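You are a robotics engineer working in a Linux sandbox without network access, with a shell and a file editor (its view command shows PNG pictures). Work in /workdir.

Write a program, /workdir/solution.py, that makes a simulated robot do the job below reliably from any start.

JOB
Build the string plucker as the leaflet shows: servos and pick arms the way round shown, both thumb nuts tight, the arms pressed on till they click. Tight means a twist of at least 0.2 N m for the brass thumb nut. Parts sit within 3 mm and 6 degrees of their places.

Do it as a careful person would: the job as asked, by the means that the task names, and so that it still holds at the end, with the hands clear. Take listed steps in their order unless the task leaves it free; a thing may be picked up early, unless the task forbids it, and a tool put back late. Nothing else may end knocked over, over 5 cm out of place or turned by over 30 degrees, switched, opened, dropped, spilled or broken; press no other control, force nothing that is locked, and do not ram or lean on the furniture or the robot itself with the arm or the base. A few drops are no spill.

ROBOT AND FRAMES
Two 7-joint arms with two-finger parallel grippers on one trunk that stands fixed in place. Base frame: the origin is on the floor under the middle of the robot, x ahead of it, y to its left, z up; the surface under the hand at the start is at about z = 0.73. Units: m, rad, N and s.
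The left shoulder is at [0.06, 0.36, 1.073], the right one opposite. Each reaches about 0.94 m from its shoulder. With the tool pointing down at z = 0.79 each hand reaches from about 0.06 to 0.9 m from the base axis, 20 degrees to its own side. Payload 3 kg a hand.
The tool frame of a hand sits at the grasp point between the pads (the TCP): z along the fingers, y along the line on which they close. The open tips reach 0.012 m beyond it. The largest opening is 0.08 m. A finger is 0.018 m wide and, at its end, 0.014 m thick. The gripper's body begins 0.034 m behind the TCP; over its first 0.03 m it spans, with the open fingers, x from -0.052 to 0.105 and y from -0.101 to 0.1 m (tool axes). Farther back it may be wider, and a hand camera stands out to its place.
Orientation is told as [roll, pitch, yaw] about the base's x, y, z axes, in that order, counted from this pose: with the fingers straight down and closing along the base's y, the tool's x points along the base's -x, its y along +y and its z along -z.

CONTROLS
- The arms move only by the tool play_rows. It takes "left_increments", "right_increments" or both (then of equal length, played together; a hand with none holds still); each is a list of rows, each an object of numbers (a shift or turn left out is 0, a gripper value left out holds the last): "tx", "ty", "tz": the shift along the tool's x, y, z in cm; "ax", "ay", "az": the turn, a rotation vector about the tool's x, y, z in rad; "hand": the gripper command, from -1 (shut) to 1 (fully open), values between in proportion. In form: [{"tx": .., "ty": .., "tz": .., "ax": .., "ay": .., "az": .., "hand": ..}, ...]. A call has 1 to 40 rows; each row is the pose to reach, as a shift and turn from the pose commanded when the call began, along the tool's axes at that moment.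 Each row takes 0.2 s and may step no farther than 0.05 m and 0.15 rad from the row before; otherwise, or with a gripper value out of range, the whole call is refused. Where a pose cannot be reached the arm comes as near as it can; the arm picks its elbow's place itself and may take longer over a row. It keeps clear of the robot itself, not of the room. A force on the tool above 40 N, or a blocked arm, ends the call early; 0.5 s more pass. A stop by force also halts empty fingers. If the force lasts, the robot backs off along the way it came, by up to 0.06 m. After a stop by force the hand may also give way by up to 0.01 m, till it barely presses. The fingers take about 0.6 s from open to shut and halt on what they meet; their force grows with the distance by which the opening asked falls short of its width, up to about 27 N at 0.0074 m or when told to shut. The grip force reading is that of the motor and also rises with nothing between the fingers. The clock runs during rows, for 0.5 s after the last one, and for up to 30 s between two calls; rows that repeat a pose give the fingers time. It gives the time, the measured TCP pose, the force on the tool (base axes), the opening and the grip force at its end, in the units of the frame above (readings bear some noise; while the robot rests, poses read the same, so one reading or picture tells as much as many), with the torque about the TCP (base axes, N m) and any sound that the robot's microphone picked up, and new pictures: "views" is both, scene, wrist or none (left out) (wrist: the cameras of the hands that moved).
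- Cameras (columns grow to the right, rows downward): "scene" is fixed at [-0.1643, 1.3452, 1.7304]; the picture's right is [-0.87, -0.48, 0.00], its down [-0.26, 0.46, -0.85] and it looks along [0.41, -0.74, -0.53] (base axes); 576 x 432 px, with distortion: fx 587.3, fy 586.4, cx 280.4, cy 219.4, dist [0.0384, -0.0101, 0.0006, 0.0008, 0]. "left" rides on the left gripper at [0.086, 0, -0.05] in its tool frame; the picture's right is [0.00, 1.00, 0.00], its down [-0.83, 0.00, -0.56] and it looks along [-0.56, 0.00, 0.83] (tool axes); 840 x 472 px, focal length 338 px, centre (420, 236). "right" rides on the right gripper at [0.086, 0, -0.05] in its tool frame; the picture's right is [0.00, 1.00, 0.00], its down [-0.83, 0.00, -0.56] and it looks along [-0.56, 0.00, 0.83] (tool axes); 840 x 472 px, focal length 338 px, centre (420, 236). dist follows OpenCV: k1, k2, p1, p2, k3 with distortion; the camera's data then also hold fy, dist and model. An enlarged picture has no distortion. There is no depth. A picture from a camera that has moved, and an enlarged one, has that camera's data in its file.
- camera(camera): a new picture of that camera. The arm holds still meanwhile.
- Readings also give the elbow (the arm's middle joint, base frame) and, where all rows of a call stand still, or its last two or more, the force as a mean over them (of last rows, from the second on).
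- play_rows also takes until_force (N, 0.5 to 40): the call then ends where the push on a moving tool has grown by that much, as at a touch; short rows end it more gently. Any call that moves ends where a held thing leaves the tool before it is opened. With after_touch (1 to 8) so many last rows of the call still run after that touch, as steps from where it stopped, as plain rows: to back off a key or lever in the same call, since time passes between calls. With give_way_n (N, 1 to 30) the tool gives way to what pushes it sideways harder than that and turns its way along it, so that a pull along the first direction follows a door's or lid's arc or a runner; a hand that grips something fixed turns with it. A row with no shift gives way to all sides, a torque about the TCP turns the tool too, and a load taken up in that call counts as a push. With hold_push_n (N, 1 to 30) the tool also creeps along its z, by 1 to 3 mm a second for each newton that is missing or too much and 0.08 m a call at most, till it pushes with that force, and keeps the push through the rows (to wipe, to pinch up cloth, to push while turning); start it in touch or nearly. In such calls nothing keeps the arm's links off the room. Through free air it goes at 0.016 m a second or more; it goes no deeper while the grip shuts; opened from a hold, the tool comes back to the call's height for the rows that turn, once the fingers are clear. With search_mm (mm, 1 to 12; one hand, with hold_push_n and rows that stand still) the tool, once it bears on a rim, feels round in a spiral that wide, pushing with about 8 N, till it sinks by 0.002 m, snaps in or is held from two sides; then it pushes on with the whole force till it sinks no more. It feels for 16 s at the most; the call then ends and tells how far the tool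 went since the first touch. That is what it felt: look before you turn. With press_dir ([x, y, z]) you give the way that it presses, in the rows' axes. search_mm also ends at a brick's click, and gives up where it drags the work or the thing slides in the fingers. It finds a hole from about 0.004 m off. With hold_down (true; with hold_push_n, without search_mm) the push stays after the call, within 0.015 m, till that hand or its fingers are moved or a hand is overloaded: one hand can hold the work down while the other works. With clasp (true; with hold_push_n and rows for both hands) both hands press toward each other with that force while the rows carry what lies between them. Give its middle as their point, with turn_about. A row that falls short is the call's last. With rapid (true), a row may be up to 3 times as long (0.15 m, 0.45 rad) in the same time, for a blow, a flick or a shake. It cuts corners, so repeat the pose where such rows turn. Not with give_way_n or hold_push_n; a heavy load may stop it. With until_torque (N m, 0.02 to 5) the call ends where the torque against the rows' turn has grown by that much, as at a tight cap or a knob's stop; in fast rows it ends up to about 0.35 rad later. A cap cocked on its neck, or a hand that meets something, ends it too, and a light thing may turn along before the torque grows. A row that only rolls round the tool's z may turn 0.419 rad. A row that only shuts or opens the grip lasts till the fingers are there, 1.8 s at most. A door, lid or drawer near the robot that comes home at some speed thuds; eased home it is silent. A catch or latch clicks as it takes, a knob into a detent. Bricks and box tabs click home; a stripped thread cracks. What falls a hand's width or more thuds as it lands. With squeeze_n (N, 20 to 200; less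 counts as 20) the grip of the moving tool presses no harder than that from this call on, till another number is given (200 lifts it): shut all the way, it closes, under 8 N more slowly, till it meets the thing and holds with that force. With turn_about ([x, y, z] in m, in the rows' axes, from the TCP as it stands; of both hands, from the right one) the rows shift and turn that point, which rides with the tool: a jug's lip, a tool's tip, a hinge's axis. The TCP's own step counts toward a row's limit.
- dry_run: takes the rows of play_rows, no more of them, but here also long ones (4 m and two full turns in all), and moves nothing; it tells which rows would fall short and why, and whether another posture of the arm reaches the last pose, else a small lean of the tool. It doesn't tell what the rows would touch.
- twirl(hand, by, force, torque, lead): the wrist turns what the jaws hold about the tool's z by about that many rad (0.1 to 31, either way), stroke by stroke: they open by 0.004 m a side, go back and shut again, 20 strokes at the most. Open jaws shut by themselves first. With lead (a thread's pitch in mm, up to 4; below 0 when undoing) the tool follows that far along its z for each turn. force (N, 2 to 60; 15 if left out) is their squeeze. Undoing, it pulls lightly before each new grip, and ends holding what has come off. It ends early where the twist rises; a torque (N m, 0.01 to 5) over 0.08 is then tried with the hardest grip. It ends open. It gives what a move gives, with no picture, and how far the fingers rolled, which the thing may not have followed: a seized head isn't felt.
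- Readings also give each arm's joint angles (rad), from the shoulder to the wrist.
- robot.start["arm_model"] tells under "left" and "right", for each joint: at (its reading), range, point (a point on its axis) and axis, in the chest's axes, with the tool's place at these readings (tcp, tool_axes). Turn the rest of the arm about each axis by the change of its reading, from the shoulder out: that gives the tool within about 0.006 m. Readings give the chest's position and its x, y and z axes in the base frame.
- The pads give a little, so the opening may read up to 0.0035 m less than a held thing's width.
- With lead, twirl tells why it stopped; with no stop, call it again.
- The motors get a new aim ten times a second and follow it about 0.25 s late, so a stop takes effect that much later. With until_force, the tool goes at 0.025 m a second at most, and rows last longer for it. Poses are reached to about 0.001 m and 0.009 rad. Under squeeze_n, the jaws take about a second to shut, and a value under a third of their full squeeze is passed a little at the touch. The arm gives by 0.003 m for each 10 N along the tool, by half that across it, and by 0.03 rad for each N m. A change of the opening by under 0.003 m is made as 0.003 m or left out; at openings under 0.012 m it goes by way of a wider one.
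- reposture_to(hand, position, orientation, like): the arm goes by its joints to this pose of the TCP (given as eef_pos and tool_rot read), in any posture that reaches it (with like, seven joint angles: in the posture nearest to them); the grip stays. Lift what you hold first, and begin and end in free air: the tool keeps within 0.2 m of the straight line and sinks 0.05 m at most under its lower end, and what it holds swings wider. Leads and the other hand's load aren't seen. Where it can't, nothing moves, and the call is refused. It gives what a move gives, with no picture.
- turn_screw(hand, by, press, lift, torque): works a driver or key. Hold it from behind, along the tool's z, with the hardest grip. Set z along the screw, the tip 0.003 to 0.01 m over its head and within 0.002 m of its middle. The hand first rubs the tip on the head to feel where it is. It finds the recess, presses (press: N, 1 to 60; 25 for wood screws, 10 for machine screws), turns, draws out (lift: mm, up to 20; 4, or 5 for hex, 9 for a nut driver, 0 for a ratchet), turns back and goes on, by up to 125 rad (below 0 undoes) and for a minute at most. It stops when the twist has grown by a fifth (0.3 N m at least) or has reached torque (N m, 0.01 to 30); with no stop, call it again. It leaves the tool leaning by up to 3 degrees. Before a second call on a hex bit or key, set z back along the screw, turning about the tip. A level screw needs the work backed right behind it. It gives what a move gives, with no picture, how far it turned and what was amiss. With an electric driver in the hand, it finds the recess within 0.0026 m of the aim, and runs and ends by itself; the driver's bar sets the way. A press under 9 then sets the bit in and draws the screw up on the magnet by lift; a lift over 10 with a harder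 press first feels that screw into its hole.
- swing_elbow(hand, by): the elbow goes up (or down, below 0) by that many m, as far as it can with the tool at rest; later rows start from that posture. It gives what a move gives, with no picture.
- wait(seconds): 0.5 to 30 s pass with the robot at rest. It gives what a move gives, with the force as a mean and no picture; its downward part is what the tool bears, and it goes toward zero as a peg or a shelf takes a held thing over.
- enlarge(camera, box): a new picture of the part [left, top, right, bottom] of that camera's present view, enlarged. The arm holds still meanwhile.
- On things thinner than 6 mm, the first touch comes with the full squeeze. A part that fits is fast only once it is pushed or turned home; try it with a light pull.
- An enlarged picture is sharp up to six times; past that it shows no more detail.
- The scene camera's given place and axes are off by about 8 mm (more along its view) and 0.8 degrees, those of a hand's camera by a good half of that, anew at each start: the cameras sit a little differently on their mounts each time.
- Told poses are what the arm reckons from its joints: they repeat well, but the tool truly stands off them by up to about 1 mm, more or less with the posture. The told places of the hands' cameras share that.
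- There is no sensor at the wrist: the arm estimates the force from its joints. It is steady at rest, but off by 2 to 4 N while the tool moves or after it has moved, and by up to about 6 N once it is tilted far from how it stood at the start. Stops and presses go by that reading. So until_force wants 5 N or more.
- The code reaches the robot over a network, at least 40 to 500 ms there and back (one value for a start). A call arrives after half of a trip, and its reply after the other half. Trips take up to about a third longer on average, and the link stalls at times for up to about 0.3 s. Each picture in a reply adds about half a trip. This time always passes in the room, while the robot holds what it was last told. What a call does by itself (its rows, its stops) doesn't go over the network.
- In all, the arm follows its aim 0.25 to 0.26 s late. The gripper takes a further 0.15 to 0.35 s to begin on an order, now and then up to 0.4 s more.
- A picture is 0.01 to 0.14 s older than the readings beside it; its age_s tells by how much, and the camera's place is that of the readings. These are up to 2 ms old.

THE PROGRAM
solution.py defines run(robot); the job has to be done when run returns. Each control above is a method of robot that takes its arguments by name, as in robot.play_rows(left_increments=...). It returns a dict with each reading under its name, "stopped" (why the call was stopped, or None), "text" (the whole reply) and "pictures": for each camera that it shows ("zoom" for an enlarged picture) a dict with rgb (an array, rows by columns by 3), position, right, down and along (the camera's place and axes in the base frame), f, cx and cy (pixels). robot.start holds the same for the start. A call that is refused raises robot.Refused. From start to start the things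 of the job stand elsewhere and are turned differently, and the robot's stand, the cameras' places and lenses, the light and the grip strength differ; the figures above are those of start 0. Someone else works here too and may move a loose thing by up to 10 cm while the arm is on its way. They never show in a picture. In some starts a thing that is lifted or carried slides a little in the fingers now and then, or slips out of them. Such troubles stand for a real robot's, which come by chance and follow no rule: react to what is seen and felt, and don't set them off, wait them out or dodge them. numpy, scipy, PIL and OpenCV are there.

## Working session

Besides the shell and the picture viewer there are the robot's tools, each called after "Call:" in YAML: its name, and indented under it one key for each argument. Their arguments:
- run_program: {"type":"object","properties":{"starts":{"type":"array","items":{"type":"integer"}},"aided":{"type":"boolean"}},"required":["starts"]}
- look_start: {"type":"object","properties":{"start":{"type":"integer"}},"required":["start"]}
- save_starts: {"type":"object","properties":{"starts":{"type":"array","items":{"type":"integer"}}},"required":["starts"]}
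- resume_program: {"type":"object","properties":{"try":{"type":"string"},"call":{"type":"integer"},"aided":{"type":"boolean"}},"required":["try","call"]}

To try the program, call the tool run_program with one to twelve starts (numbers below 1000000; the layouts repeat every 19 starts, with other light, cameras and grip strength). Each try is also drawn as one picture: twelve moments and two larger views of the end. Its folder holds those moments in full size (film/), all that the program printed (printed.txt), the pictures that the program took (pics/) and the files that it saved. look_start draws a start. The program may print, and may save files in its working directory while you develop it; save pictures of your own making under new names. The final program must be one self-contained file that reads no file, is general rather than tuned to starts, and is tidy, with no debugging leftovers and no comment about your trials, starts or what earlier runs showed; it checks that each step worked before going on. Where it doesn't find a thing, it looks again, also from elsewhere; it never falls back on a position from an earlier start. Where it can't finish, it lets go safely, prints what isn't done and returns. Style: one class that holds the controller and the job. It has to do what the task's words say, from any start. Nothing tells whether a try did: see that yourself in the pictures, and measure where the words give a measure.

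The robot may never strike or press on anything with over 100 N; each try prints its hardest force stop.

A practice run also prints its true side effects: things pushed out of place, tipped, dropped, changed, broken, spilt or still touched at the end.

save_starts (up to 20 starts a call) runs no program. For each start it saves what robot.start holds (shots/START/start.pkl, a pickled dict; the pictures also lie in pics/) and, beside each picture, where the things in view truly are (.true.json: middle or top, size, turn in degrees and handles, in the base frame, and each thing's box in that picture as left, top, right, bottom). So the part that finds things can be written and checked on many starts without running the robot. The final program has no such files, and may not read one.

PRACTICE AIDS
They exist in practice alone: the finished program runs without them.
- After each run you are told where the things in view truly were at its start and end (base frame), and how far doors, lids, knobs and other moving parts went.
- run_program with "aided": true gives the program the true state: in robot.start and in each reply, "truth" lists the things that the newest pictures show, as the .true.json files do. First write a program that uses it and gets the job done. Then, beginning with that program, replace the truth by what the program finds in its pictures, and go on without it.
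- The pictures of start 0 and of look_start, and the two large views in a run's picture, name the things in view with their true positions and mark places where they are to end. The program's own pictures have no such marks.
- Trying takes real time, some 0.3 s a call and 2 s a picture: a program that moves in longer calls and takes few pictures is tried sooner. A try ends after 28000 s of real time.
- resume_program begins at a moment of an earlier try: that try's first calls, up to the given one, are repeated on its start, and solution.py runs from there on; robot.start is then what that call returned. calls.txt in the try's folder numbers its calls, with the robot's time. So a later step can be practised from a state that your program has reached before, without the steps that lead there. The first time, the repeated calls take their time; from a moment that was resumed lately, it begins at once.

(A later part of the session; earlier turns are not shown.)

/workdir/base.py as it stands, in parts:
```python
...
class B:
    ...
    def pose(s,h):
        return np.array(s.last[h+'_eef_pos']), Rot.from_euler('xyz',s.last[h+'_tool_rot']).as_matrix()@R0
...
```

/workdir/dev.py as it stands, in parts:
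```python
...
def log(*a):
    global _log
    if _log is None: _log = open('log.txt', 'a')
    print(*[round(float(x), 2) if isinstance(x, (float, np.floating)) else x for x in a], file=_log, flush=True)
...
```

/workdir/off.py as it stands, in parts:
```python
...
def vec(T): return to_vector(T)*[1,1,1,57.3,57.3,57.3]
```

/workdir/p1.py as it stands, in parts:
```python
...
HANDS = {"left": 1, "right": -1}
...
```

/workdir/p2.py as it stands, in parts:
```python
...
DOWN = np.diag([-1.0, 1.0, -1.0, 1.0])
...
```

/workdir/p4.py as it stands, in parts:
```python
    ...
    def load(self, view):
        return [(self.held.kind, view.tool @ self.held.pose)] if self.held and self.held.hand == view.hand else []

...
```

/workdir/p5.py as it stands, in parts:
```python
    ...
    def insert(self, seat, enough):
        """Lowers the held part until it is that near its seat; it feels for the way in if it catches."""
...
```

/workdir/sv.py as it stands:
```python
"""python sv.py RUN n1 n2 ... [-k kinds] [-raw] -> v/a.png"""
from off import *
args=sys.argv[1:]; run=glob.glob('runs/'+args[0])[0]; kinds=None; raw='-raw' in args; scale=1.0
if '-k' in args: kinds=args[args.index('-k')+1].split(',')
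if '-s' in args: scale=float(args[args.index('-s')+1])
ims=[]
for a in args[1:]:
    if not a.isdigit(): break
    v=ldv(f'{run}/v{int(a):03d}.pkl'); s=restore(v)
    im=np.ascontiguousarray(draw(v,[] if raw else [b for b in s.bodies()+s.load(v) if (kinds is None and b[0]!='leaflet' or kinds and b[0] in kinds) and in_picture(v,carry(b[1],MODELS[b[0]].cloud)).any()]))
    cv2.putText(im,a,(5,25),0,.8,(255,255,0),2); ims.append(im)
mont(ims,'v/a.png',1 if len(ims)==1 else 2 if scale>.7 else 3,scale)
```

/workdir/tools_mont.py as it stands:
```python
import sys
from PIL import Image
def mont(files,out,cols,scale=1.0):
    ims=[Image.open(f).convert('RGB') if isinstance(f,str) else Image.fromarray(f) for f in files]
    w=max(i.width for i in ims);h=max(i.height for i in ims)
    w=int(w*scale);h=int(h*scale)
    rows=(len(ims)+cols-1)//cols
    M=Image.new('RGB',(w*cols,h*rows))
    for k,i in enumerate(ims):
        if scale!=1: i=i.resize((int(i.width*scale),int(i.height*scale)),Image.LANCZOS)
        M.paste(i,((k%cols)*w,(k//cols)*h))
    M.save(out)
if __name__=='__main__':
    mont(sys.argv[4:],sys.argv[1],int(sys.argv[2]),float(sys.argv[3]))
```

```bash
cd /workdir && for n in 20 21 23 25 26; do d=runs/019_start$n; echo == $d; sed -n '/ 7 n(/,/Traceback/p' $d/log.txt | grep -v -E 'load|frame \[|pick True' | sed 's/; the commanded pose.*//' | cut -c1-170 | head -24; done; grep -B3 -A3 -i '40 N\|above' runs/019_start25/log.txt | cut -c1-200
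```

```text
== runs/019_start20
#181 t=312 7 n(625,-110,0)0.90 right cost 1.09 w 26 tilt 0 False cpu 44.8
  #184 pick False n(625,-110,0)0.50 z 729.76 False
#184 t=323 7 n(691,-115,0)0.91 right cost 1.09 w 26 tilt 0 False cpu 47.04
  #200 lined [ 0.01 -0.42 15.9  -0.05 -0.03  0.24]
  #201 inserted 5.5
   #221 play_rows stopped in row 6 (right hand): the torque grew by the amount asked
  #224 inspect [0.96, 0.97, 0.97, 0.97, 0.48] [ 0.04 -0.4   4.86  0.91 -0.04  0.  ]
   #233 play_rows stopped in row 5 (right hand): the torque grew by the amount asked
  #236 inspect [0.91, 0.9, 0.9, 0.43, 0.46] [-0.02 -0.29  4.12  0.83 -0.09  0.  ]
   #242 play_rows stopped in row 10 (right hand): the torque grew by the amount asked
  #245 inspect [0.97, 0.98, 0.96, 0.96, 0.61] [-0.02 -0.25  4.08  0.82 -0.15 -0.  ]
   idle [ 0.    0.18 -0.06  0.17 -0.06]
Traceback (most recent call last):
== runs/019_start21
#167 t=310 7 n(599,213,0)0.95 left cost 1.09 w 26 tilt 0 False cpu 48.33
  #187 lined [ 0.32  0.7  16.84 -0.1   0.02 -0.03]
  #188 inserted 6.74
   #249 play_rows stopped in row 11 (left hand): the torque grew by the amount asked
  #252 inspect [0.97, 0.97, 0.97, 0.43, 0.4] [-0.18 -0.05  0.68 -0.16 -0.27 -0.  ]
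   idle [ 0.   -0.03 -0.13 -0.09 -0.07 -0.04 -0.07 -0.19 -0.13 -0.15 -0.22 -0.16 -0.07 -0.18]
   twists [ 0.06  0.19  0.31  0.3   0.36  0.34  0.26 -0.01] 24.8
   twists [0.02 0.44 0.18 0.23 0.22 0.43 0.23 0.1 ] 24.8
  #281 inspect [0.98, 0.98, 0.97, 0.52, 0.52] [-0.05  0.29  0.76 -1.23 -0.75 -0.  ]
#281 t=632 8 n(502,-329,0)0.85 right cost 1.08 w 26 tilt 0 False cpu 52.39
  #298 lined [-0.44 -0.28 17.03  0.19 -0.04  0.13]
  #299 inserted 5.53
   #306 play_rows stopped in row 6 (right hand): the torque grew by the amount asked
  #309 inspect [0.33, 0.99, 0.99, 1.0, 0.54] [-0.1   0.19  6.64 -0.19  0.03 -0.  ]
   #314 play_rows stopped in row 4 (right hand): the torque grew by the amount asked
  #317 inspect [0.98, 0.98, 0.98, 0.55, 0.57] [ 0.21  0.38  5.29 -1.71  0.87 -0.  ]
   #327 play_rows stopped in row 27 (right hand): the torque grew by the amount asked
  #330 inspect [0.99, 0.99, 0.98, 0.99, 0.45] [ 0.28  0.31  5.53 -0.69  0.31  0.  ]
   idle [ 0.   -0.01]
Traceback (most recent call last):
== runs/019_start23
#177 t=411 7 n(563,-123,0)0.93 right cost 1.09 w 26 tilt 0 False cpu 47.52
  #194 lined [ 0.09  0.34 15.85  0.34  0.1   0.19]
  #195 inserted 6.75
   #206 play_rows stopped in row 11 (right hand): the torque grew by the amount asked
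  #209 inspect [0.99, 0.99, 0.99, 1.0, 0.42] [-0.07 -0.26  6.18  0.52 -0.44  0.  ]
   #214 play_rows stopped in row 5 (right hand): the torque grew by the amount asked
  #217 inspect [0.98, 0.96, 0.97, 0.96, 0.51] [-0.2  -0.    5.74  0.06 -0.69  0.  ]
   #227 play_rows stopped in row 19 (right hand): the torque grew by the amount asked
  #230 inspect [0.99, 1.0, 1.0, 1.0, 0.65] [-0.28  0.1   5.89 -0.02 -1.43  0.  ]
   idle [0.   0.23 0.13]
Traceback (most recent call last):
== runs/019_start25
#176 t=353 7 n(628,196,0)0.90 left cost 1.09 w 26 tilt 0 False cpu 47.13
   #177 play_rows None {'stops so far': '1, the hardest at 40 N'}
   #178 play_rows None {'stops so far': '1, the hardest at 40 N'}
   #179 play_rows None {'stops so far': '1, the hardest at 40 N'}
   #180 play_rows None {'stops so far': '1, the hardest at 40 N'}
   #181 play_rows None {'stops so far': '1, the hardest at 40 N'}
   #182 play_rows None {'stops so far': '1, the hardest at 40 N'}
   #183 play_rows None {'stops so far': '1, the hardest at 40 N'}
   #184 play_rows None {'stops so far': '1, the hardest at 40 N'}
   #185 play_rows None {'stops so far': '1, the hardest at 40 N'}
   #186 play_rows None {'stops so far': '1, the hardest at 40 N'}
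   #187 play_rows None {'stops so far': '1, the hardest at 40 N'}
   #189 play_rows None {'stops so far': '1, the hardest at 40 N'}
   #190 play_rows None {'stops so far': '1, the hardest at 40 N'}
  #190 lined [-0.06 -0.08 15.76 -0.04  0.34  0.29]
   #191 play_rows stopped in row 6 (left hand): the force on the tool changed by as much as was asked
  #191 inserted 6.66
   #192 play_rows None {'stops so far': '1, the hardest at 40 N'}
   #193 play_rows None {'stops so far': '1, the hardest at 40 N'}
   #194 play_rows None {'stops so far': '1, the hardest at 40 N'}
   #195 play_rows None {'stops so far': '1, the hardest at 40 N'}
   #196 play_rows None {'stops so far': '1, the hardest at 40 N'}
   #197 play_rows None {'stops so far': '1, the hardest at 40 N'}
   #198 play_rows None {'stops so far': '1, the hardest at 40 N'}
== runs/019_start26
#188 t=323 7 n(593,266,0)0.97 left cost 1.09 w 26 tilt 0 False cpu 46.22
  #205 lined [ 0.44  0.1  16.35  0.13  0.13  0.13]
  #206 inserted 5.65
   #248 play_rows stopped in row 15 (left hand): the torque grew by the amount asked
  #251 inspect [0.99, 0.99, 0.99, 0.45, 0.45] [-0.15 -0.05  2.96 -0.18 -0.11 -0.  ]
   #261 play_rows stopped in row 16 (left hand): the torque grew by the amount asked
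  #264 inspect [0.98, 0.98, 0.97, 0.46, 0.46] [-0.1   0.05  2.24 -0.13 -0.05  0.  ]
   #274 play_rows stopped in row 16 (left hand): the torque grew by the amount asked
  #277 inspect [0.99, 0.99, 0.98, 0.43, 0.44] [-0.16  0.    1.33 -0.02  0.05 -0.  ]
   idle [ 0.    0.18 -0.1   0.08  0.09  0.04  0.02  0.14  0.11  0.09  0.08]
   twists [0.04 0.12 0.04 0.15 0.03 0.08 0.05 0.08] 25.3
   twists [ 0.04 -0.01  0.04  0.01  0.   -0.02 -0.03  0.04] 25.3
   twists [ 0.05  0.12  0.02 -0.01 -0.02  0.    0.09  0.11] 25.3
   twists [-0.02  0.01 -0.01  0.01 -0.02  0.04  0.03  0.02] 25.1
   twists [ 0.02  0.01 -0.06  0.06  0.08  0.08  0.21  0.18] 24.9
   twists [0.22 0.28 0.33 0.18 0.11 0.01 0.37 0.23] 25.3
   twists [ 0.2   0.11  0.21  0.3   0.12 -0.02  0.02  0.25] 25.1
  #359 inspect [0.96, 0.95, 0.95, 0.45, 0.44] [-0.16 -0.18  0.59  1.05  0.51  0.  ]
#359 t=675 8 n(695,-210,0)0.85 right cost 1.54 w 26 tilt 0 False cpu 52.39
  #377 lined [ 0.09 -0.03 16.59  0.26  0.06  0.22]
  #378 inserted 4.59
   #393 play_rows stopped in row 7 (right hand): the torque grew by the amount asked
  #396 inspect [0.97, 0.97, 0.96, 0.95, 0.38] [-0.3  -0.41  4.53 -0.31 -1.08  0.  ]
   #406 play_rows stopped in row 25 (right hand): the torque grew by the amount asked
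  #166 load [0.93, 0.93, 0.93] [-0.11 -0.06  0.04  0.12 -0.47  0.03] op 73.2
  #166 frame [0.92, 0.92] [ 0.29  0.03  0.24 -0.07  0.02  0.01]
  #171 lined [-0.29  0.35 20.93 -0.09  0.17  0.21]
   #173 play_rows stopped in row 4 (right hand): the force on the tool passed its limit at 40 N (the readings are from after the {'the right tool went since the first touch': [0.0002, 0.0006, -0.0001]
  #173 inserted 7.22
   #174 play_rows None {'stops so far': '1, the hardest at 40 N'}
   #175 play_rows None {'stops so far': '1, the hardest at 40 N'}
   #176 play_rows None {'stops so far': '1, the hardest at 40 N'}
  #176 frame [0.84, 0.84] [-1.33  1.79 -0.12  0.09 -0.11  0.01]
  #176 inspect [0.89, 0.89, 0.89, 0.42, 0.27] [-0.24 -0.47  0.45 -0.03  0.13  0.15]
#176 t=353 7 n(628,196,0)0.90 left cost 1.09 w 26 tilt 0 False cpu 47.13
   #177 play_rows None {'stops so far': '1, the hardest at 40 N'}
   #178 play_rows None {'stops so far': '1, the hardest at 40 N'}
   #179 play_rows None {'stops so far': '1, the hardest at 40 N'}
   #180 play_rows None {'stops so far': '1, the hardest at 40 N'}
   #181 play_rows None {'stops so far': '1, the hardest at 40 N'}
   #182 play_rows None {'stops so far': '1, the hardest at 40 N'}
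   #183 play_rows None {'stops so far': '1, the hardest at 40 N'}
  #183 pick True n(629,196,0)0.97 z 729.98 [ 0.3  -0.   -0.37 -0.19 -0.11  0.18]
   #184 play_rows None {'stops so far': '1, the hardest at 40 N'}
   #185 play_rows None {'stops so far': '1, the hardest at 40 N'}
  #185 load [0.92, 0.9, 0.92] [ 0.63 -0.18 -0.42 -0.26 -1.3   0.18] op 24.5
  #185 frame [0.79, 0.79] [ 3.24  2.31  0.57 -0.13 -0.12  0.46]
   #186 play_rows None {'stops so far': '1, the hardest at 40 N'}
   #187 play_rows None {'stops so far': '1, the hardest at 40 N'}
  #188 load [0.92, 0.92, 0.92] [ 0.27 -0.21 -0.2  -0.38 -1.35  0.18] op 24.5
  #188 frame [0.86, 0.86] [ 0.02  0.18 -0.35  0.23  0.04  0.13]
   #189 play_rows None {'stops so far': '1, the hardest at 40 N'}
   #190 play_rows None {'stops so far': '1, the hardest at 40 N'}
  #190 lined [-0.06 -0.08 15.76 -0.04  0.34  0.29]
   #191 play_rows stopped in row 6 (left hand): the force on the tool changed by as much as was asked; the commanded pose now li {'stops so far': '1, the hardest at 40 N'}
  #191 inserted 6.66
   #192 play_rows None {'stops so far': '1, the hardest at 40 N'}
   #193 play_rows None {'stops so far': '1, the hardest at 40 N'}
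   #194 play_rows None {'stops so far': '1, the hardest at 40 N'}
   #195 play_rows None {'stops so far': '1, the hardest at 40 N'}
   #196 play_rows None {'stops so far': '1, the hardest at 40 N'}
   #197 play_rows None {'stops so far': '1, the hardest at 40 N'}
   #198 play_rows None {'stops so far': '1, the hardest at 40 N'}
   #199 play_rows None {'stops so far': '1, the hardest at 40 N'}
   #200 play_rows None {'stops so far': '1, the hardest at 40 N'}
   #201 play_rows None {'stops so far': '1, the hardest at 40 N'}
   #202 play_rows None {'stops so far': '1, the hardest at 40 N'}
   #203 play_rows None {'stops so far': '1, the hardest at 40 N'}
   #204 play_rows None {'stops so far': '1, the hardest at 40 N'}
   #205 play_rows None {'stops so far': '1, the hardest at 40 N'}
   #206 play_rows stopped in row 24 (left hand): the torque grew by the amount asked; the commanded pose is now the measured one {'stops so far': '1, the hardest at 40 N'}
   #207 play_rows None {'stops so far': '1, the hardest at 40 N'}
   #208 play_rows None {'stops so far': '1, the hardest at 40 N'}
   #209 play_rows None {'stops so far': '1, the hardest at 40 N'}
  #209 frame [0.84, 0.84] [-0.34 -0.75  1.01 -0.65 -0.48 -0.14]
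  #209 inspect [0.99, 0.99, 0.99, 0.99, 0.43] [ 0.2   0.08  5.21  0.17  0.87 -0.  ]
   #210 play_rows None {'stops so far': '1, the hardest at 40 N'}
   #211 play_rows None {'stops so far': '1, the hardest at 40 N'}
   #212 play_rows None {'stops so far': '1, the hardest at 40 N'}
   #213 play_rows None {'stops so far': '1, the hardest at 40 N'}
   #214 play_rows stopped in row 10 (left hand): the torque grew by the amount asked; the commanded pose is now the measured one {'stops so far': '1, the hardest at 40 N'}
   #215 play_rows None {'stops so far': '1, the hardest at 40 N'}
   #216 play_rows None {'stops so far': '1, the hardest at 40 N'}
   #217 play_rows None {'stops so far': '1, the hardest at 40 N'}
  #217 frame [0.8, 0.8] [ 0.44  0.32 -0.92  0.69  0.4   0.18]
  #217 inspect [0.98, 0.98, 0.97, 0.99, 0.51] [-0.25  0.28  5.49 -0.39 -1.21  0.  ]
   #218 play_rows None {'stops so far': '1, the hardest at 40 N'}
   #219 play_rows None {'stops so far': '1, the hardest at 40 N'}
   #220 play_rows None {'stops so far': '1, the hardest at 40 N'}
   #221 play_rows None {'stops so far': '1, the hardest at 40 N'}
   #222 play_rows None {'stops so far': '1, the hardest at 40 N'}
   #223 play_rows None {'stops so far': '1, the hardest at 40 N'}
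   #224 play_rows None {'stops so far': '1, the hardest at 40 N'}
   #225 play_rows None {'stops so far': '1, the hardest at 40 N'}
   #226 play_rows None {'stops so far': '1, the hardest at 40 N'}
   #227 play_rows stopped in row 6 (left hand): the torque grew by the amount asked; the commanded pose is now the measured one {'stops so far': '1, the hardest at 40 N'}
   #228 play_rows None {'stops so far': '1, the hardest at 40 N'}
   #229 play_rows None {'stops so far': '1, the hardest at 40 N'}
   #230 play_rows None {'stops so far': '1, the hardest at 40 N'}
  #230 frame [0.86, 0.86] [-0.56 -0.06 -0.   -0.41  0.2  -0.11]
  #230 inspect [0.97, 0.97, 0.97, 0.97, 0.54] [-0.2  -0.11  4.86  0.45 -1.08  0.  ]
   idle [ 0.   -0.11 -0.13 -0.26]
```

```bash
cd /workdir && cat > lg.sh <<'E'
# sh lg.sh RUN FROM TO : log lines of calls FROM..TO
awk -v a=$2 -v b=$3 '{ if (match($0,/#[0-9]+/)) n=substr($0,RSTART+1,RLENGTH-1)+0; if (n>=a && n<=b) print }' runs/$1/log.txt | grep -v "None {'stops so far" | sed 's/; the commanded pose[^{]*//' | cut -c1-${4:-190}
E
sh lg.sh 019_start25 120 134; sh lg.sh 019_start25 152 173; echo; sh lg.sh 019_start20 42 58; echo;  sh lg.sh 019_start19 278 341; grep -E '^(42[5-9]|43[0-3]) ' runs/019_start19/calls.txt; ls runs/019_start19/*.pkl | tail -n 22 | tr '\n' ' ' | sed 's/runs.019_start19.//g'
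```

```text
  #120 inserted -0.19
  #123 frame [0.84, 0.84] [-0.15 -0.01 -0.13  0.02  0.07  0.04]
  #123 inspect [0.74, 0.73, 0.62, 0.52, 0.65] [-0.56  0.33 -0.4  -0.08  1.08  1.02]
#123 t=245 5 s(873,228,76)0.82 left cost 4.89 w 32 tilt -0.4 False cpu 36.2
!! #131 pick the fingers did not get hold of the servo part [0.93, 0.78]
!! #131 mount_part the fingers did not get hold of the servo part [0.93, 0.78]
#133 t=261 5 s(871,225,76)0.90 left cost 9.94 w 32 tilt -0.4 False cpu 38.4
  #154 frame [0.86, 0.86] [-1.35  0.1  -0.    0.06  0.01  0.16]
  #154 inspect [0.86, 0.85, 0.88, 0.25, 0.31] [-0.34  0.13  0.11 -0.17 -0.44  0.4 ]
#154 t=311 6 p(768,-34,-95)0.94 right cost 5.05 w 74 tilt -0.2 False cpu 42.12
  #162 pick True p(763,-36,-95)0.93 z 730.73 [-0.03  0.    0.51  0.25 -0.04 -0.01]
  #164 load [0.93, 0.93, 0.93] [-0.11 -0.06  0.04  0.13 -0.49  0.02] op 73.2
  #164 frame [0.91, 0.91] [-2.77  0.24 -0.13  0.39  0.13 -0.32]
  #166 load [0.93, 0.93, 0.93] [-0.11 -0.06  0.04  0.12 -0.47  0.03] op 73.2
  #166 frame [0.92, 0.92] [ 0.29  0.03  0.24 -0.07  0.02  0.01]
  #171 lined [-0.29  0.35 20.93 -0.09  0.17  0.21]
   #173 play_rows stopped in row 4 (right hand): the force on the tool passed its limit at 40 N (the readings are from after the {'the right tool went since the first touch': [0.0002, 0.0006
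  #173 inserted 7.22

   #43 play_rows stopped in row 4 (left hand): it sank and bears again, or is held from two sides{'the left tool went since the first touch': [-0.0045, 0.0011, 0.0001]}
  #43 inserted 0.08
  #46 frame [0.87, 0.87] [ 0.06  3.02 -0.19  0.09  0.17 -1.  ]
  #46 inspect [0.9, 0.88, 0.88, 0.79, 0.47] [ 0.06 -0.49 -0.89  0.65  0.15  0.84]
#46 t=103 1 s(513,331,132)0.86 left cost 1.04 w 32 tilt 0 False cpu 24.96
!! #50 pick the fingers did not get down to the servo part [0.94, 0.43]
!! #50 mount_part the fingers did not get down to the servo part [0.94, 0.43]
#52 t=117 1 s(513,331,132)0.82 left cost 1.04 w 32 tilt 0 False cpu 25.64

  #281 frame [0.85, 0.85] [ 0.05 -0.37 -0.5   0.14 -0.01 -0.09]
  #281 inspect [0.99, 0.99, 0.56, 0.54, 0.53] [-0.15  0.43  0.74 -0.26 -1.07 -0.  ]
#281 t=730 8 n(670,-272,0)0.92 right cost 1.08 w 26 tilt 0 False cpu 50.88
  #288 pick True n(669,-272,0)0.97 z 730.49 [-0.06  0.   -0.28  0.39  0.18 -0.03]
   #289 play_rows stopped in row 6 (right hand): the held thing left the tool{}
!! #289 line_up the right hand was held up: stopped in row 6 (right hand): the held thing left the tool
!! #289 mount_part the right hand was held up: stopped in row 6 (right hand): the held thing left the tool
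#305 t=787 8 n(686,-219,0)0.79 right cost 1.08 w 26 tilt 0 False cpu 56.29
  #311 pick True n(688,-220,0)0.76 z 728.06 [-0.07  0.   -0.63 -0.21 -0.18  0.18]
  #313 load [0.69, 0.68, 0.69] [ 1.26  0.02 -0.65 -0.19 -7.02  0.16] op 25.1
  #313 frame [0.84, 0.84] [-0.3  -1.82 -0.2  -0.2   0.03  0.08]
  #316 load [0.69, 0.69, 0.67] [ 1.31  0.08 -0.44 -0.27 -8.36  0.17] op 25.1
  #316 frame [0.84, 0.83] [-0.4  -0.   -0.03 -0.05 -0.15 -0.19]
  #318 lined [-0.12 -0.13 15.98 -0.15 -0.04 -0.01]
  #319 inserted 1.78
   #329 play_rows stopped in row 22 (right hand): the torque grew by the amount asked{}
  #332 frame [0.73, 0.73] [-0.52 -0.54 -0.24  0.2   0.19  0.23]
  #332 inspect [0.84, 0.85, 0.54, 0.5, 0.51] [ 0.08 -0.19 -2.27  0.8  -0.58  0.  ]
   idle [0.   0.06]
!! #337 mount_part the fingers missed the nut [0.85, 0.54, 0.5, 0.51]
#339 t=875 8 n(661,-19,-23)1.00 right cost 1.42 w 26 tilt 0 False cpu 59.75
  #341 pick False n(661,-19,-23)0.50 z 763.22 False
425 1097.4 s play_rows
426 1099.9 s play_rows
427 1101.0 s play_rows
428 1103.9 s play_rows
429 1105.1 s play_rows
430 1107.8 s play_rows
431 1108.9 s play_rows
432 1112.5 s play_rows
433 1113.9 s play_rows
v385.pkl v387.pkl v389.pkl v391.pkl v393.pkl v395.pkl v397.pkl v400.pkl v402.pkl v404.pkl v406.pkl v409.pkl v412.pkl v414.pkl v416.pkl v419.pkl v421.pkl v423.pkl v425.pkl v427.pkl v429.pkl v431.pkl 
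```

```bash
cd /workdir && export OPENBLAS_NUM_THREADS=1 && ls runs/019_start19/v3[0-4]*.pkl | tr '\n' ' ' | sed 's/runs.019_start19.//g'; python sv.py '019_start19' 307 316 332 341 431 -k nut,leaflet; ls runs/019_start19/film; ls runs/019_start20/v0[45]*.pkl runs/019_start25/v1[23]*.pkl
```

```text
v301.pkl v303.pkl v305.pkl v307.pkl v313.pkl v316.pkl v332.pkl v341.pkl v344.pkl v346.pkl v348.pkl 00_0s.png
01_43s.png
02_90s.png
03_130s.png
04_181s.png
05_268s.png
06_371s.png
07_522s.png
08_731s.png
09_856s.png
10_1011s.png
11_1126s.png
runs/019_start20/v046.pkl
runs/019_start20/v048.pkl
runs/019_start20/v054.pkl
runs/019_start25/v123.pkl
runs/019_start25/v125.pkl
runs/019_start25/v135.pkl
```

View /workdir/v/a.png

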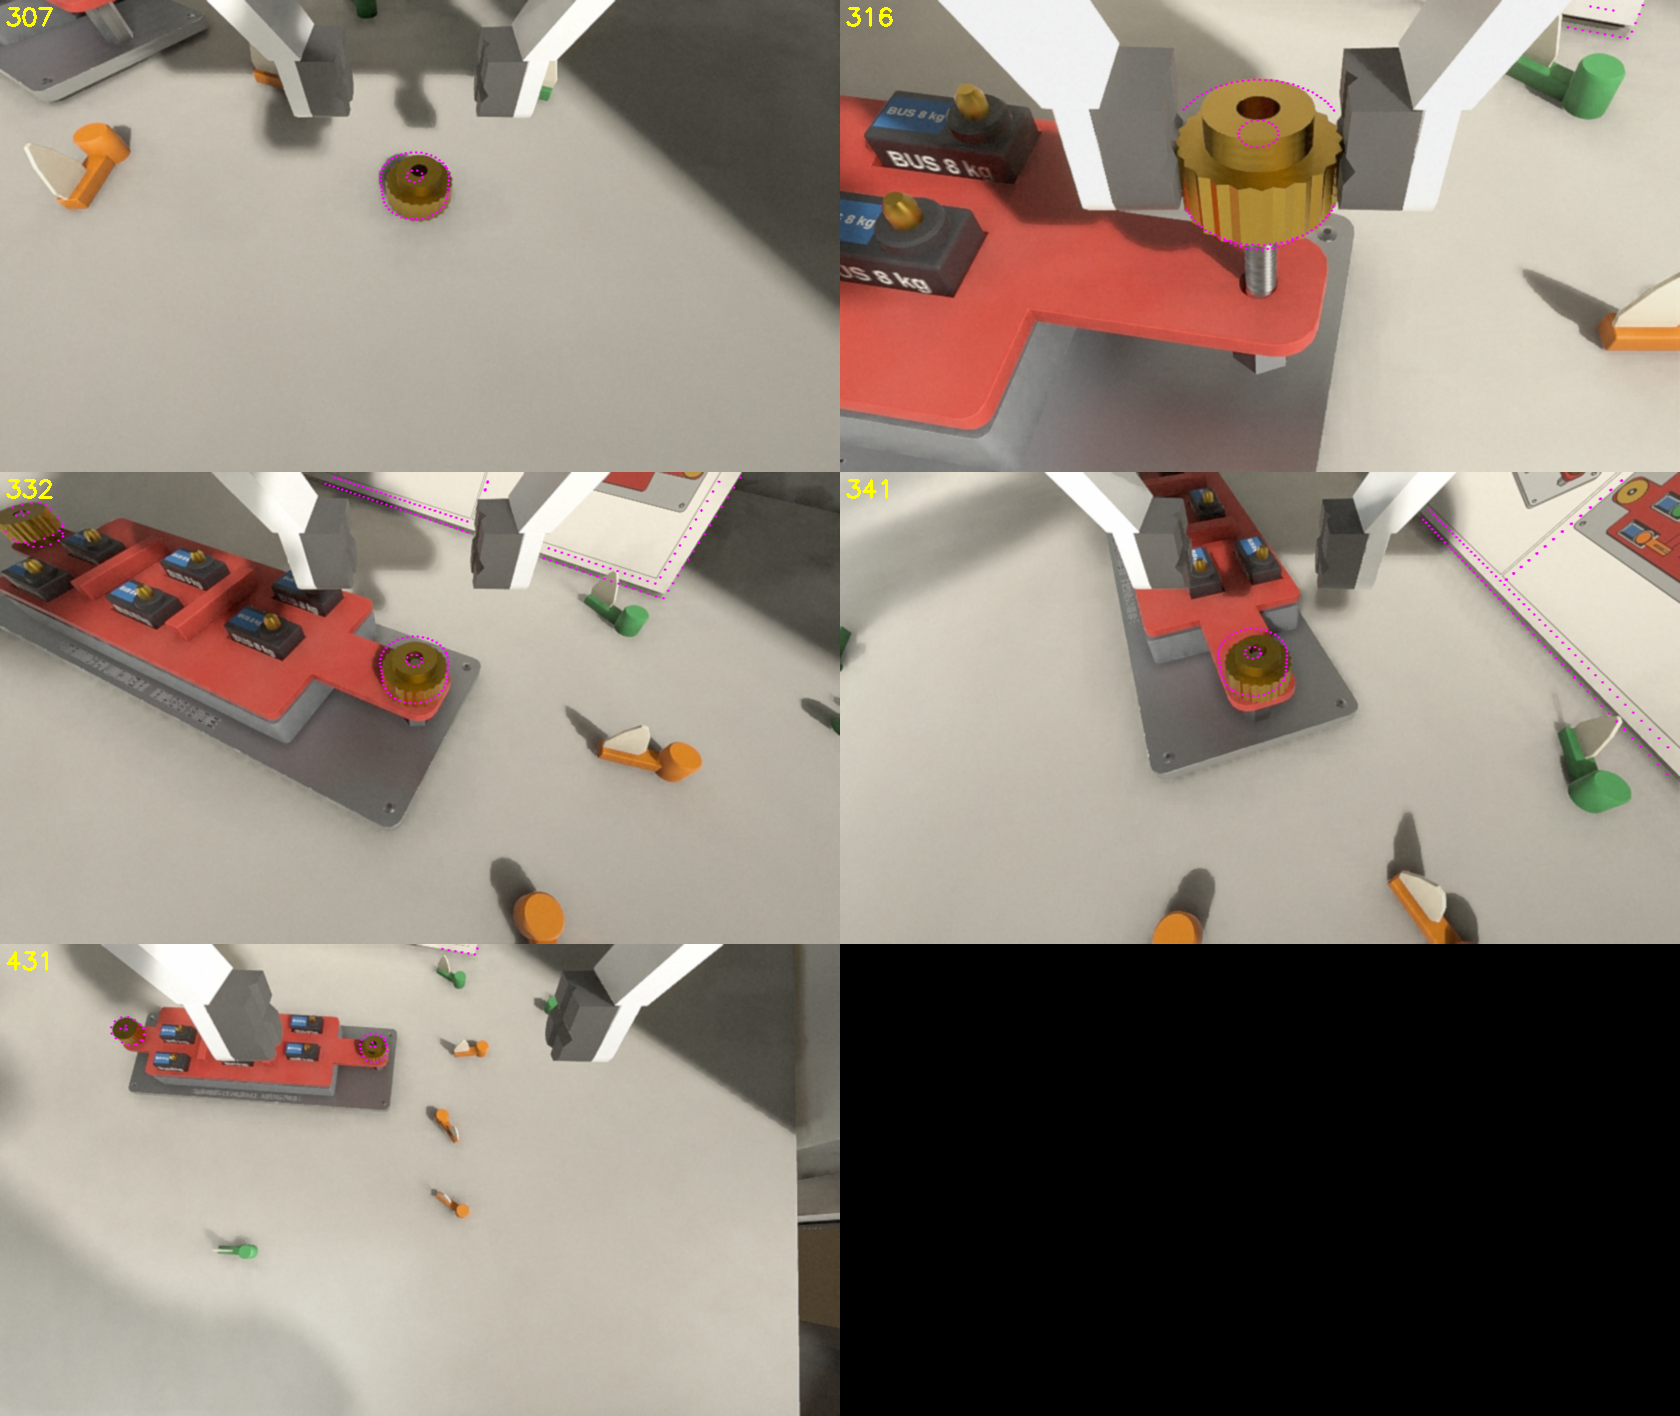

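View /workdir/runs/019_start19/film.png

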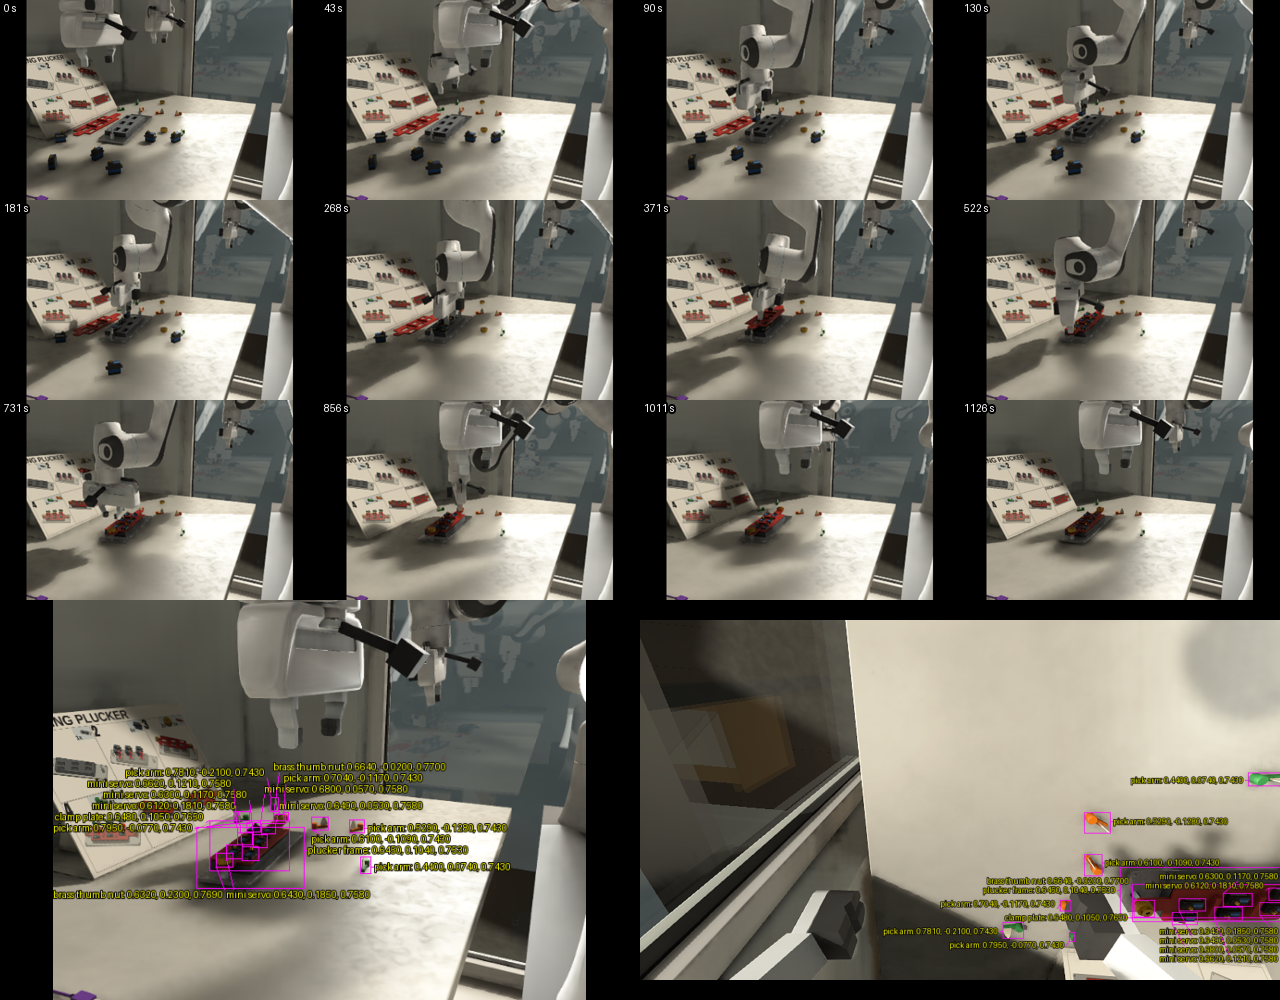

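```bash
cd /workdir && export OPENBLAS_NUM_THREADS=1; cat > t9.py <<'E'
from off import *
for f in sorted(glob.glob('runs/019_start19/v*.pkl')):
    d=pickle.load(open(f,'rb')); r=d['reply']
    if d['hand']=='right' and (d['n']<20 or d['n']>340): print(d['n'],vec(d['tool']@DOWN).round(),np.array(r['right_elbow'])*1e3,np.array(r['right_joint angles']))
for run in sorted(glob.glob('runs/019_*')):
    R=[pickle.load(open(f,'rb'))['reply'] for f in sorted(glob.glob(run+'/v*.pkl'))]
    for h in HANDS:
        E=np.array([r[h+'_elbow'] for r in R])*1e3; print(run[-7:],h,E.min(0),E.max(0),end=' ')
    print()
E
python t9.py; python - <<'E'
import sys; sys.path.insert(0,'/workdir')
from tools_mont import mont
mont([f'/workdir/shots/{n}/pics/000_scene.png' for n in range(19)],'/workdir/v/a.png',5,.55)
E
```

```text
10 [ 661.   -1. 1031.    0.  -17.   -0.] [ 232.  -272.1 1336. ] [ 0.39  0.38  0.2   1.74 -0.33  0.8   0.77]
12 [ 720. -240. 1030.   -0.   17.   -0.] [ 314.1 -332.  1275.9] [ 0.06  0.65  0.16  1.2  -0.04  1.59  0.21]
14 [ 550. -240. 1031.    0.   26.   -0.] [ 195.9 -340.9 1369. ] [0.03 0.18 0.19 1.9  0.06 1.5  0.2 ]
16 [631. 120. 892.   0.   0.   0.] [ 298.1 -196.  1225. ] [ 0.54  0.84  0.23  1.29 -0.18  1.04  0.78]
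18 [644. 103. 893.   0.   0.  60.] [ 314.1 -219.1 1221.9] [ 0.4   0.86  0.39  1.29 -0.33  1.05 -0.21]
341 [662. -19. 822.   0.   0.  77.] [ 330.  -276.9 1236. ] [ 0.19  0.81  0.38  1.59 -0.38  0.82 -0.62]
351 [ 661.   -1. 1030.    0.  -17.   -0.] [ 257.  -305.9 1328. ] [ 0.03  0.45  0.62  1.72 -0.55  0.87  0.9 ]
353 [ 720. -240. 1030.    0.   17.    0.] [ 323.1 -370.1 1266.9] [-0.21  0.71  0.58  1.2  -0.28  1.62  0.33]
355 [ 550. -240. 1030.   -0.   26.    0.] [ 203.  -366.  1367.1] [-0.4   0.22  0.65  1.9  -0.02  1.5   0.27]
357 [ 599. -380. 1000.    3.   20.  -17.] [ 215.9 -408.  1356.1] [-0.56  0.29  0.54  1.89 -0.06  1.35  0.31]
359 [ 749. -350. 1000.    0.    6.   -0.] [ 302.1 -410.1 1286.9] [-0.37  0.63  0.51  1.41 -0.29  1.28  0.17]
361 [ 741. -110. 1001.   -0.    8.   -0.] [ 337.9 -314.  1237.9] [ 0.01  0.81  0.54  1.1  -0.33  1.45  0.5 ]
363 [ 540.  -90. 1000.   -2.   23.   11.] [ 246.  -336.1 1340. ] [-0.17  0.4   0.73  1.8  -0.12  1.43  0.41]
375 [661. -20. 820.  -0.   0.  77.] [ 341.  -298.9 1228. ] [ 0.07  0.85  0.54  1.59 -0.54  0.85 -0.52]
385 [ 660.    0. 1028.   -0.  -17.    0.] [ 271.1 -324.  1319.1] [-0.11  0.52  0.8   1.71 -0.69  0.92  0.97]
387 [ 719. -240. 1029.    0.   17.    0.] [ 326.9 -388.  1259. ] [-0.32  0.77  0.75  1.2  -0.39  1.64  0.38]
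389 [ 550. -239. 1030.   -0.   26.   -0.] [ 211.1 -394.  1361.1] [-0.68  0.3   0.96  1.9  -0.11  1.51  0.35]
391 [ 600. -380. 1000.    3.   20.  -17.] [ 215.  -434.9 1349.9] [-0.81  0.35  0.82  1.88 -0.15  1.36  0.38]
393 [ 750. -351. 1000.    0.    6.   -0.] [ 304.  -437.8 1275. ] [-0.53  0.7   0.75  1.4  -0.46  1.33  0.26]
395 [ 740. -110. 1000.   -0.    8.    0.] [ 344.9 -329.  1228.9] [-0.09  0.87  0.73  1.1  -0.47  1.48  0.55]
397 [ 540.  -89. 1000.   -2.   23.   11.] [ 263.1 -364.9 1329. ] [-0.37  0.5   0.98  1.8  -0.25  1.44  0.51]
409 [661. -19. 822.  -0.   0.  77.] [ 350.9 -319.9 1214.9] [-0.04  0.92  0.69  1.57 -0.69  0.91 -0.45]
419 [ 660.    0. 1029.    0.  -17.    0.] [ 160.1 -148.9 1301. ] [-1.71 -0.64  2.1   1.72  0.52  0.85  0.26]
421 [ 719. -240. 1031.   -0.   17.    0.] [ 303.9 -237.1 1251.1] [-2.44 -0.82  2.26  1.18  0.57  1.71 -0.1 ]
423 [ 550. -239. 1030.    0.   26.   -0.] [ 183.  -256.1 1357. ] [-1.97 -0.34  2.08  1.89  0.33  1.55 -0.02]
425 [ 601. -380.  999.    3.   20.  -17.] [ 230.8 -264.  1333.9] [-2.25 -0.49  2.04  1.86  0.46  1.45 -0.09]
427 [ 750. -350.  999.   -0.    6.   -0.] [ 304.  -255.1 1262.9] [-2.49 -0.78  2.23  1.39  0.59  1.37 -0.29]
429 [ 740. -110. 1001.    0.    8.    0.] [ 299.1 -197.1 1222.8] [-2.33 -0.91  2.31  1.09  0.65  1.53  0.07]
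431 [ 541.  -90. 1000.   -2.   23.   11.] [ 181.  -203.  1332.9] [-1.9  -0.46  2.25  1.78  0.41  1.5   0.02]
start19 left [ -70.  242. 1175.] [ 370.1  467.1 1374.3] start19 right [ -71.  -437.8 1210.9] [ 350.9 -148.9 1375.1] 
start20 left [ -70.2  212.1 1121. ] [ 368.9  408.9 1372.1] start20 right [ -69.1 -374.  1227.2] [ 340.2 -214.  1375.1] 
start21 left [ -78.1  122.1 1164. ] [ 314.   506.1 1373.1] start21 right [ -77.1 -432.1 1139.9] [ 334.9 -137.8 1373.9] 
start23 left [ -70.1  212.  1093. ] [ 375.9  377.9 1376. ] start23 right [ -68.1 -374.  1217. ] [ 345.  -191.9 1375. ] 
start25 left [ -81.   129.1 1149.1] [ 367.9  438.  1372.1] start25 right [ -71.1 -385.9 1166. ] [ 339.8 -183.9 1375.1] 
start26 left [ -66.  228. 1181.] [ 360.9  453.  1375.1] start26 right [ -67.  -358.9 1249.9] [ 334.8 -225.  1374.1] 
```

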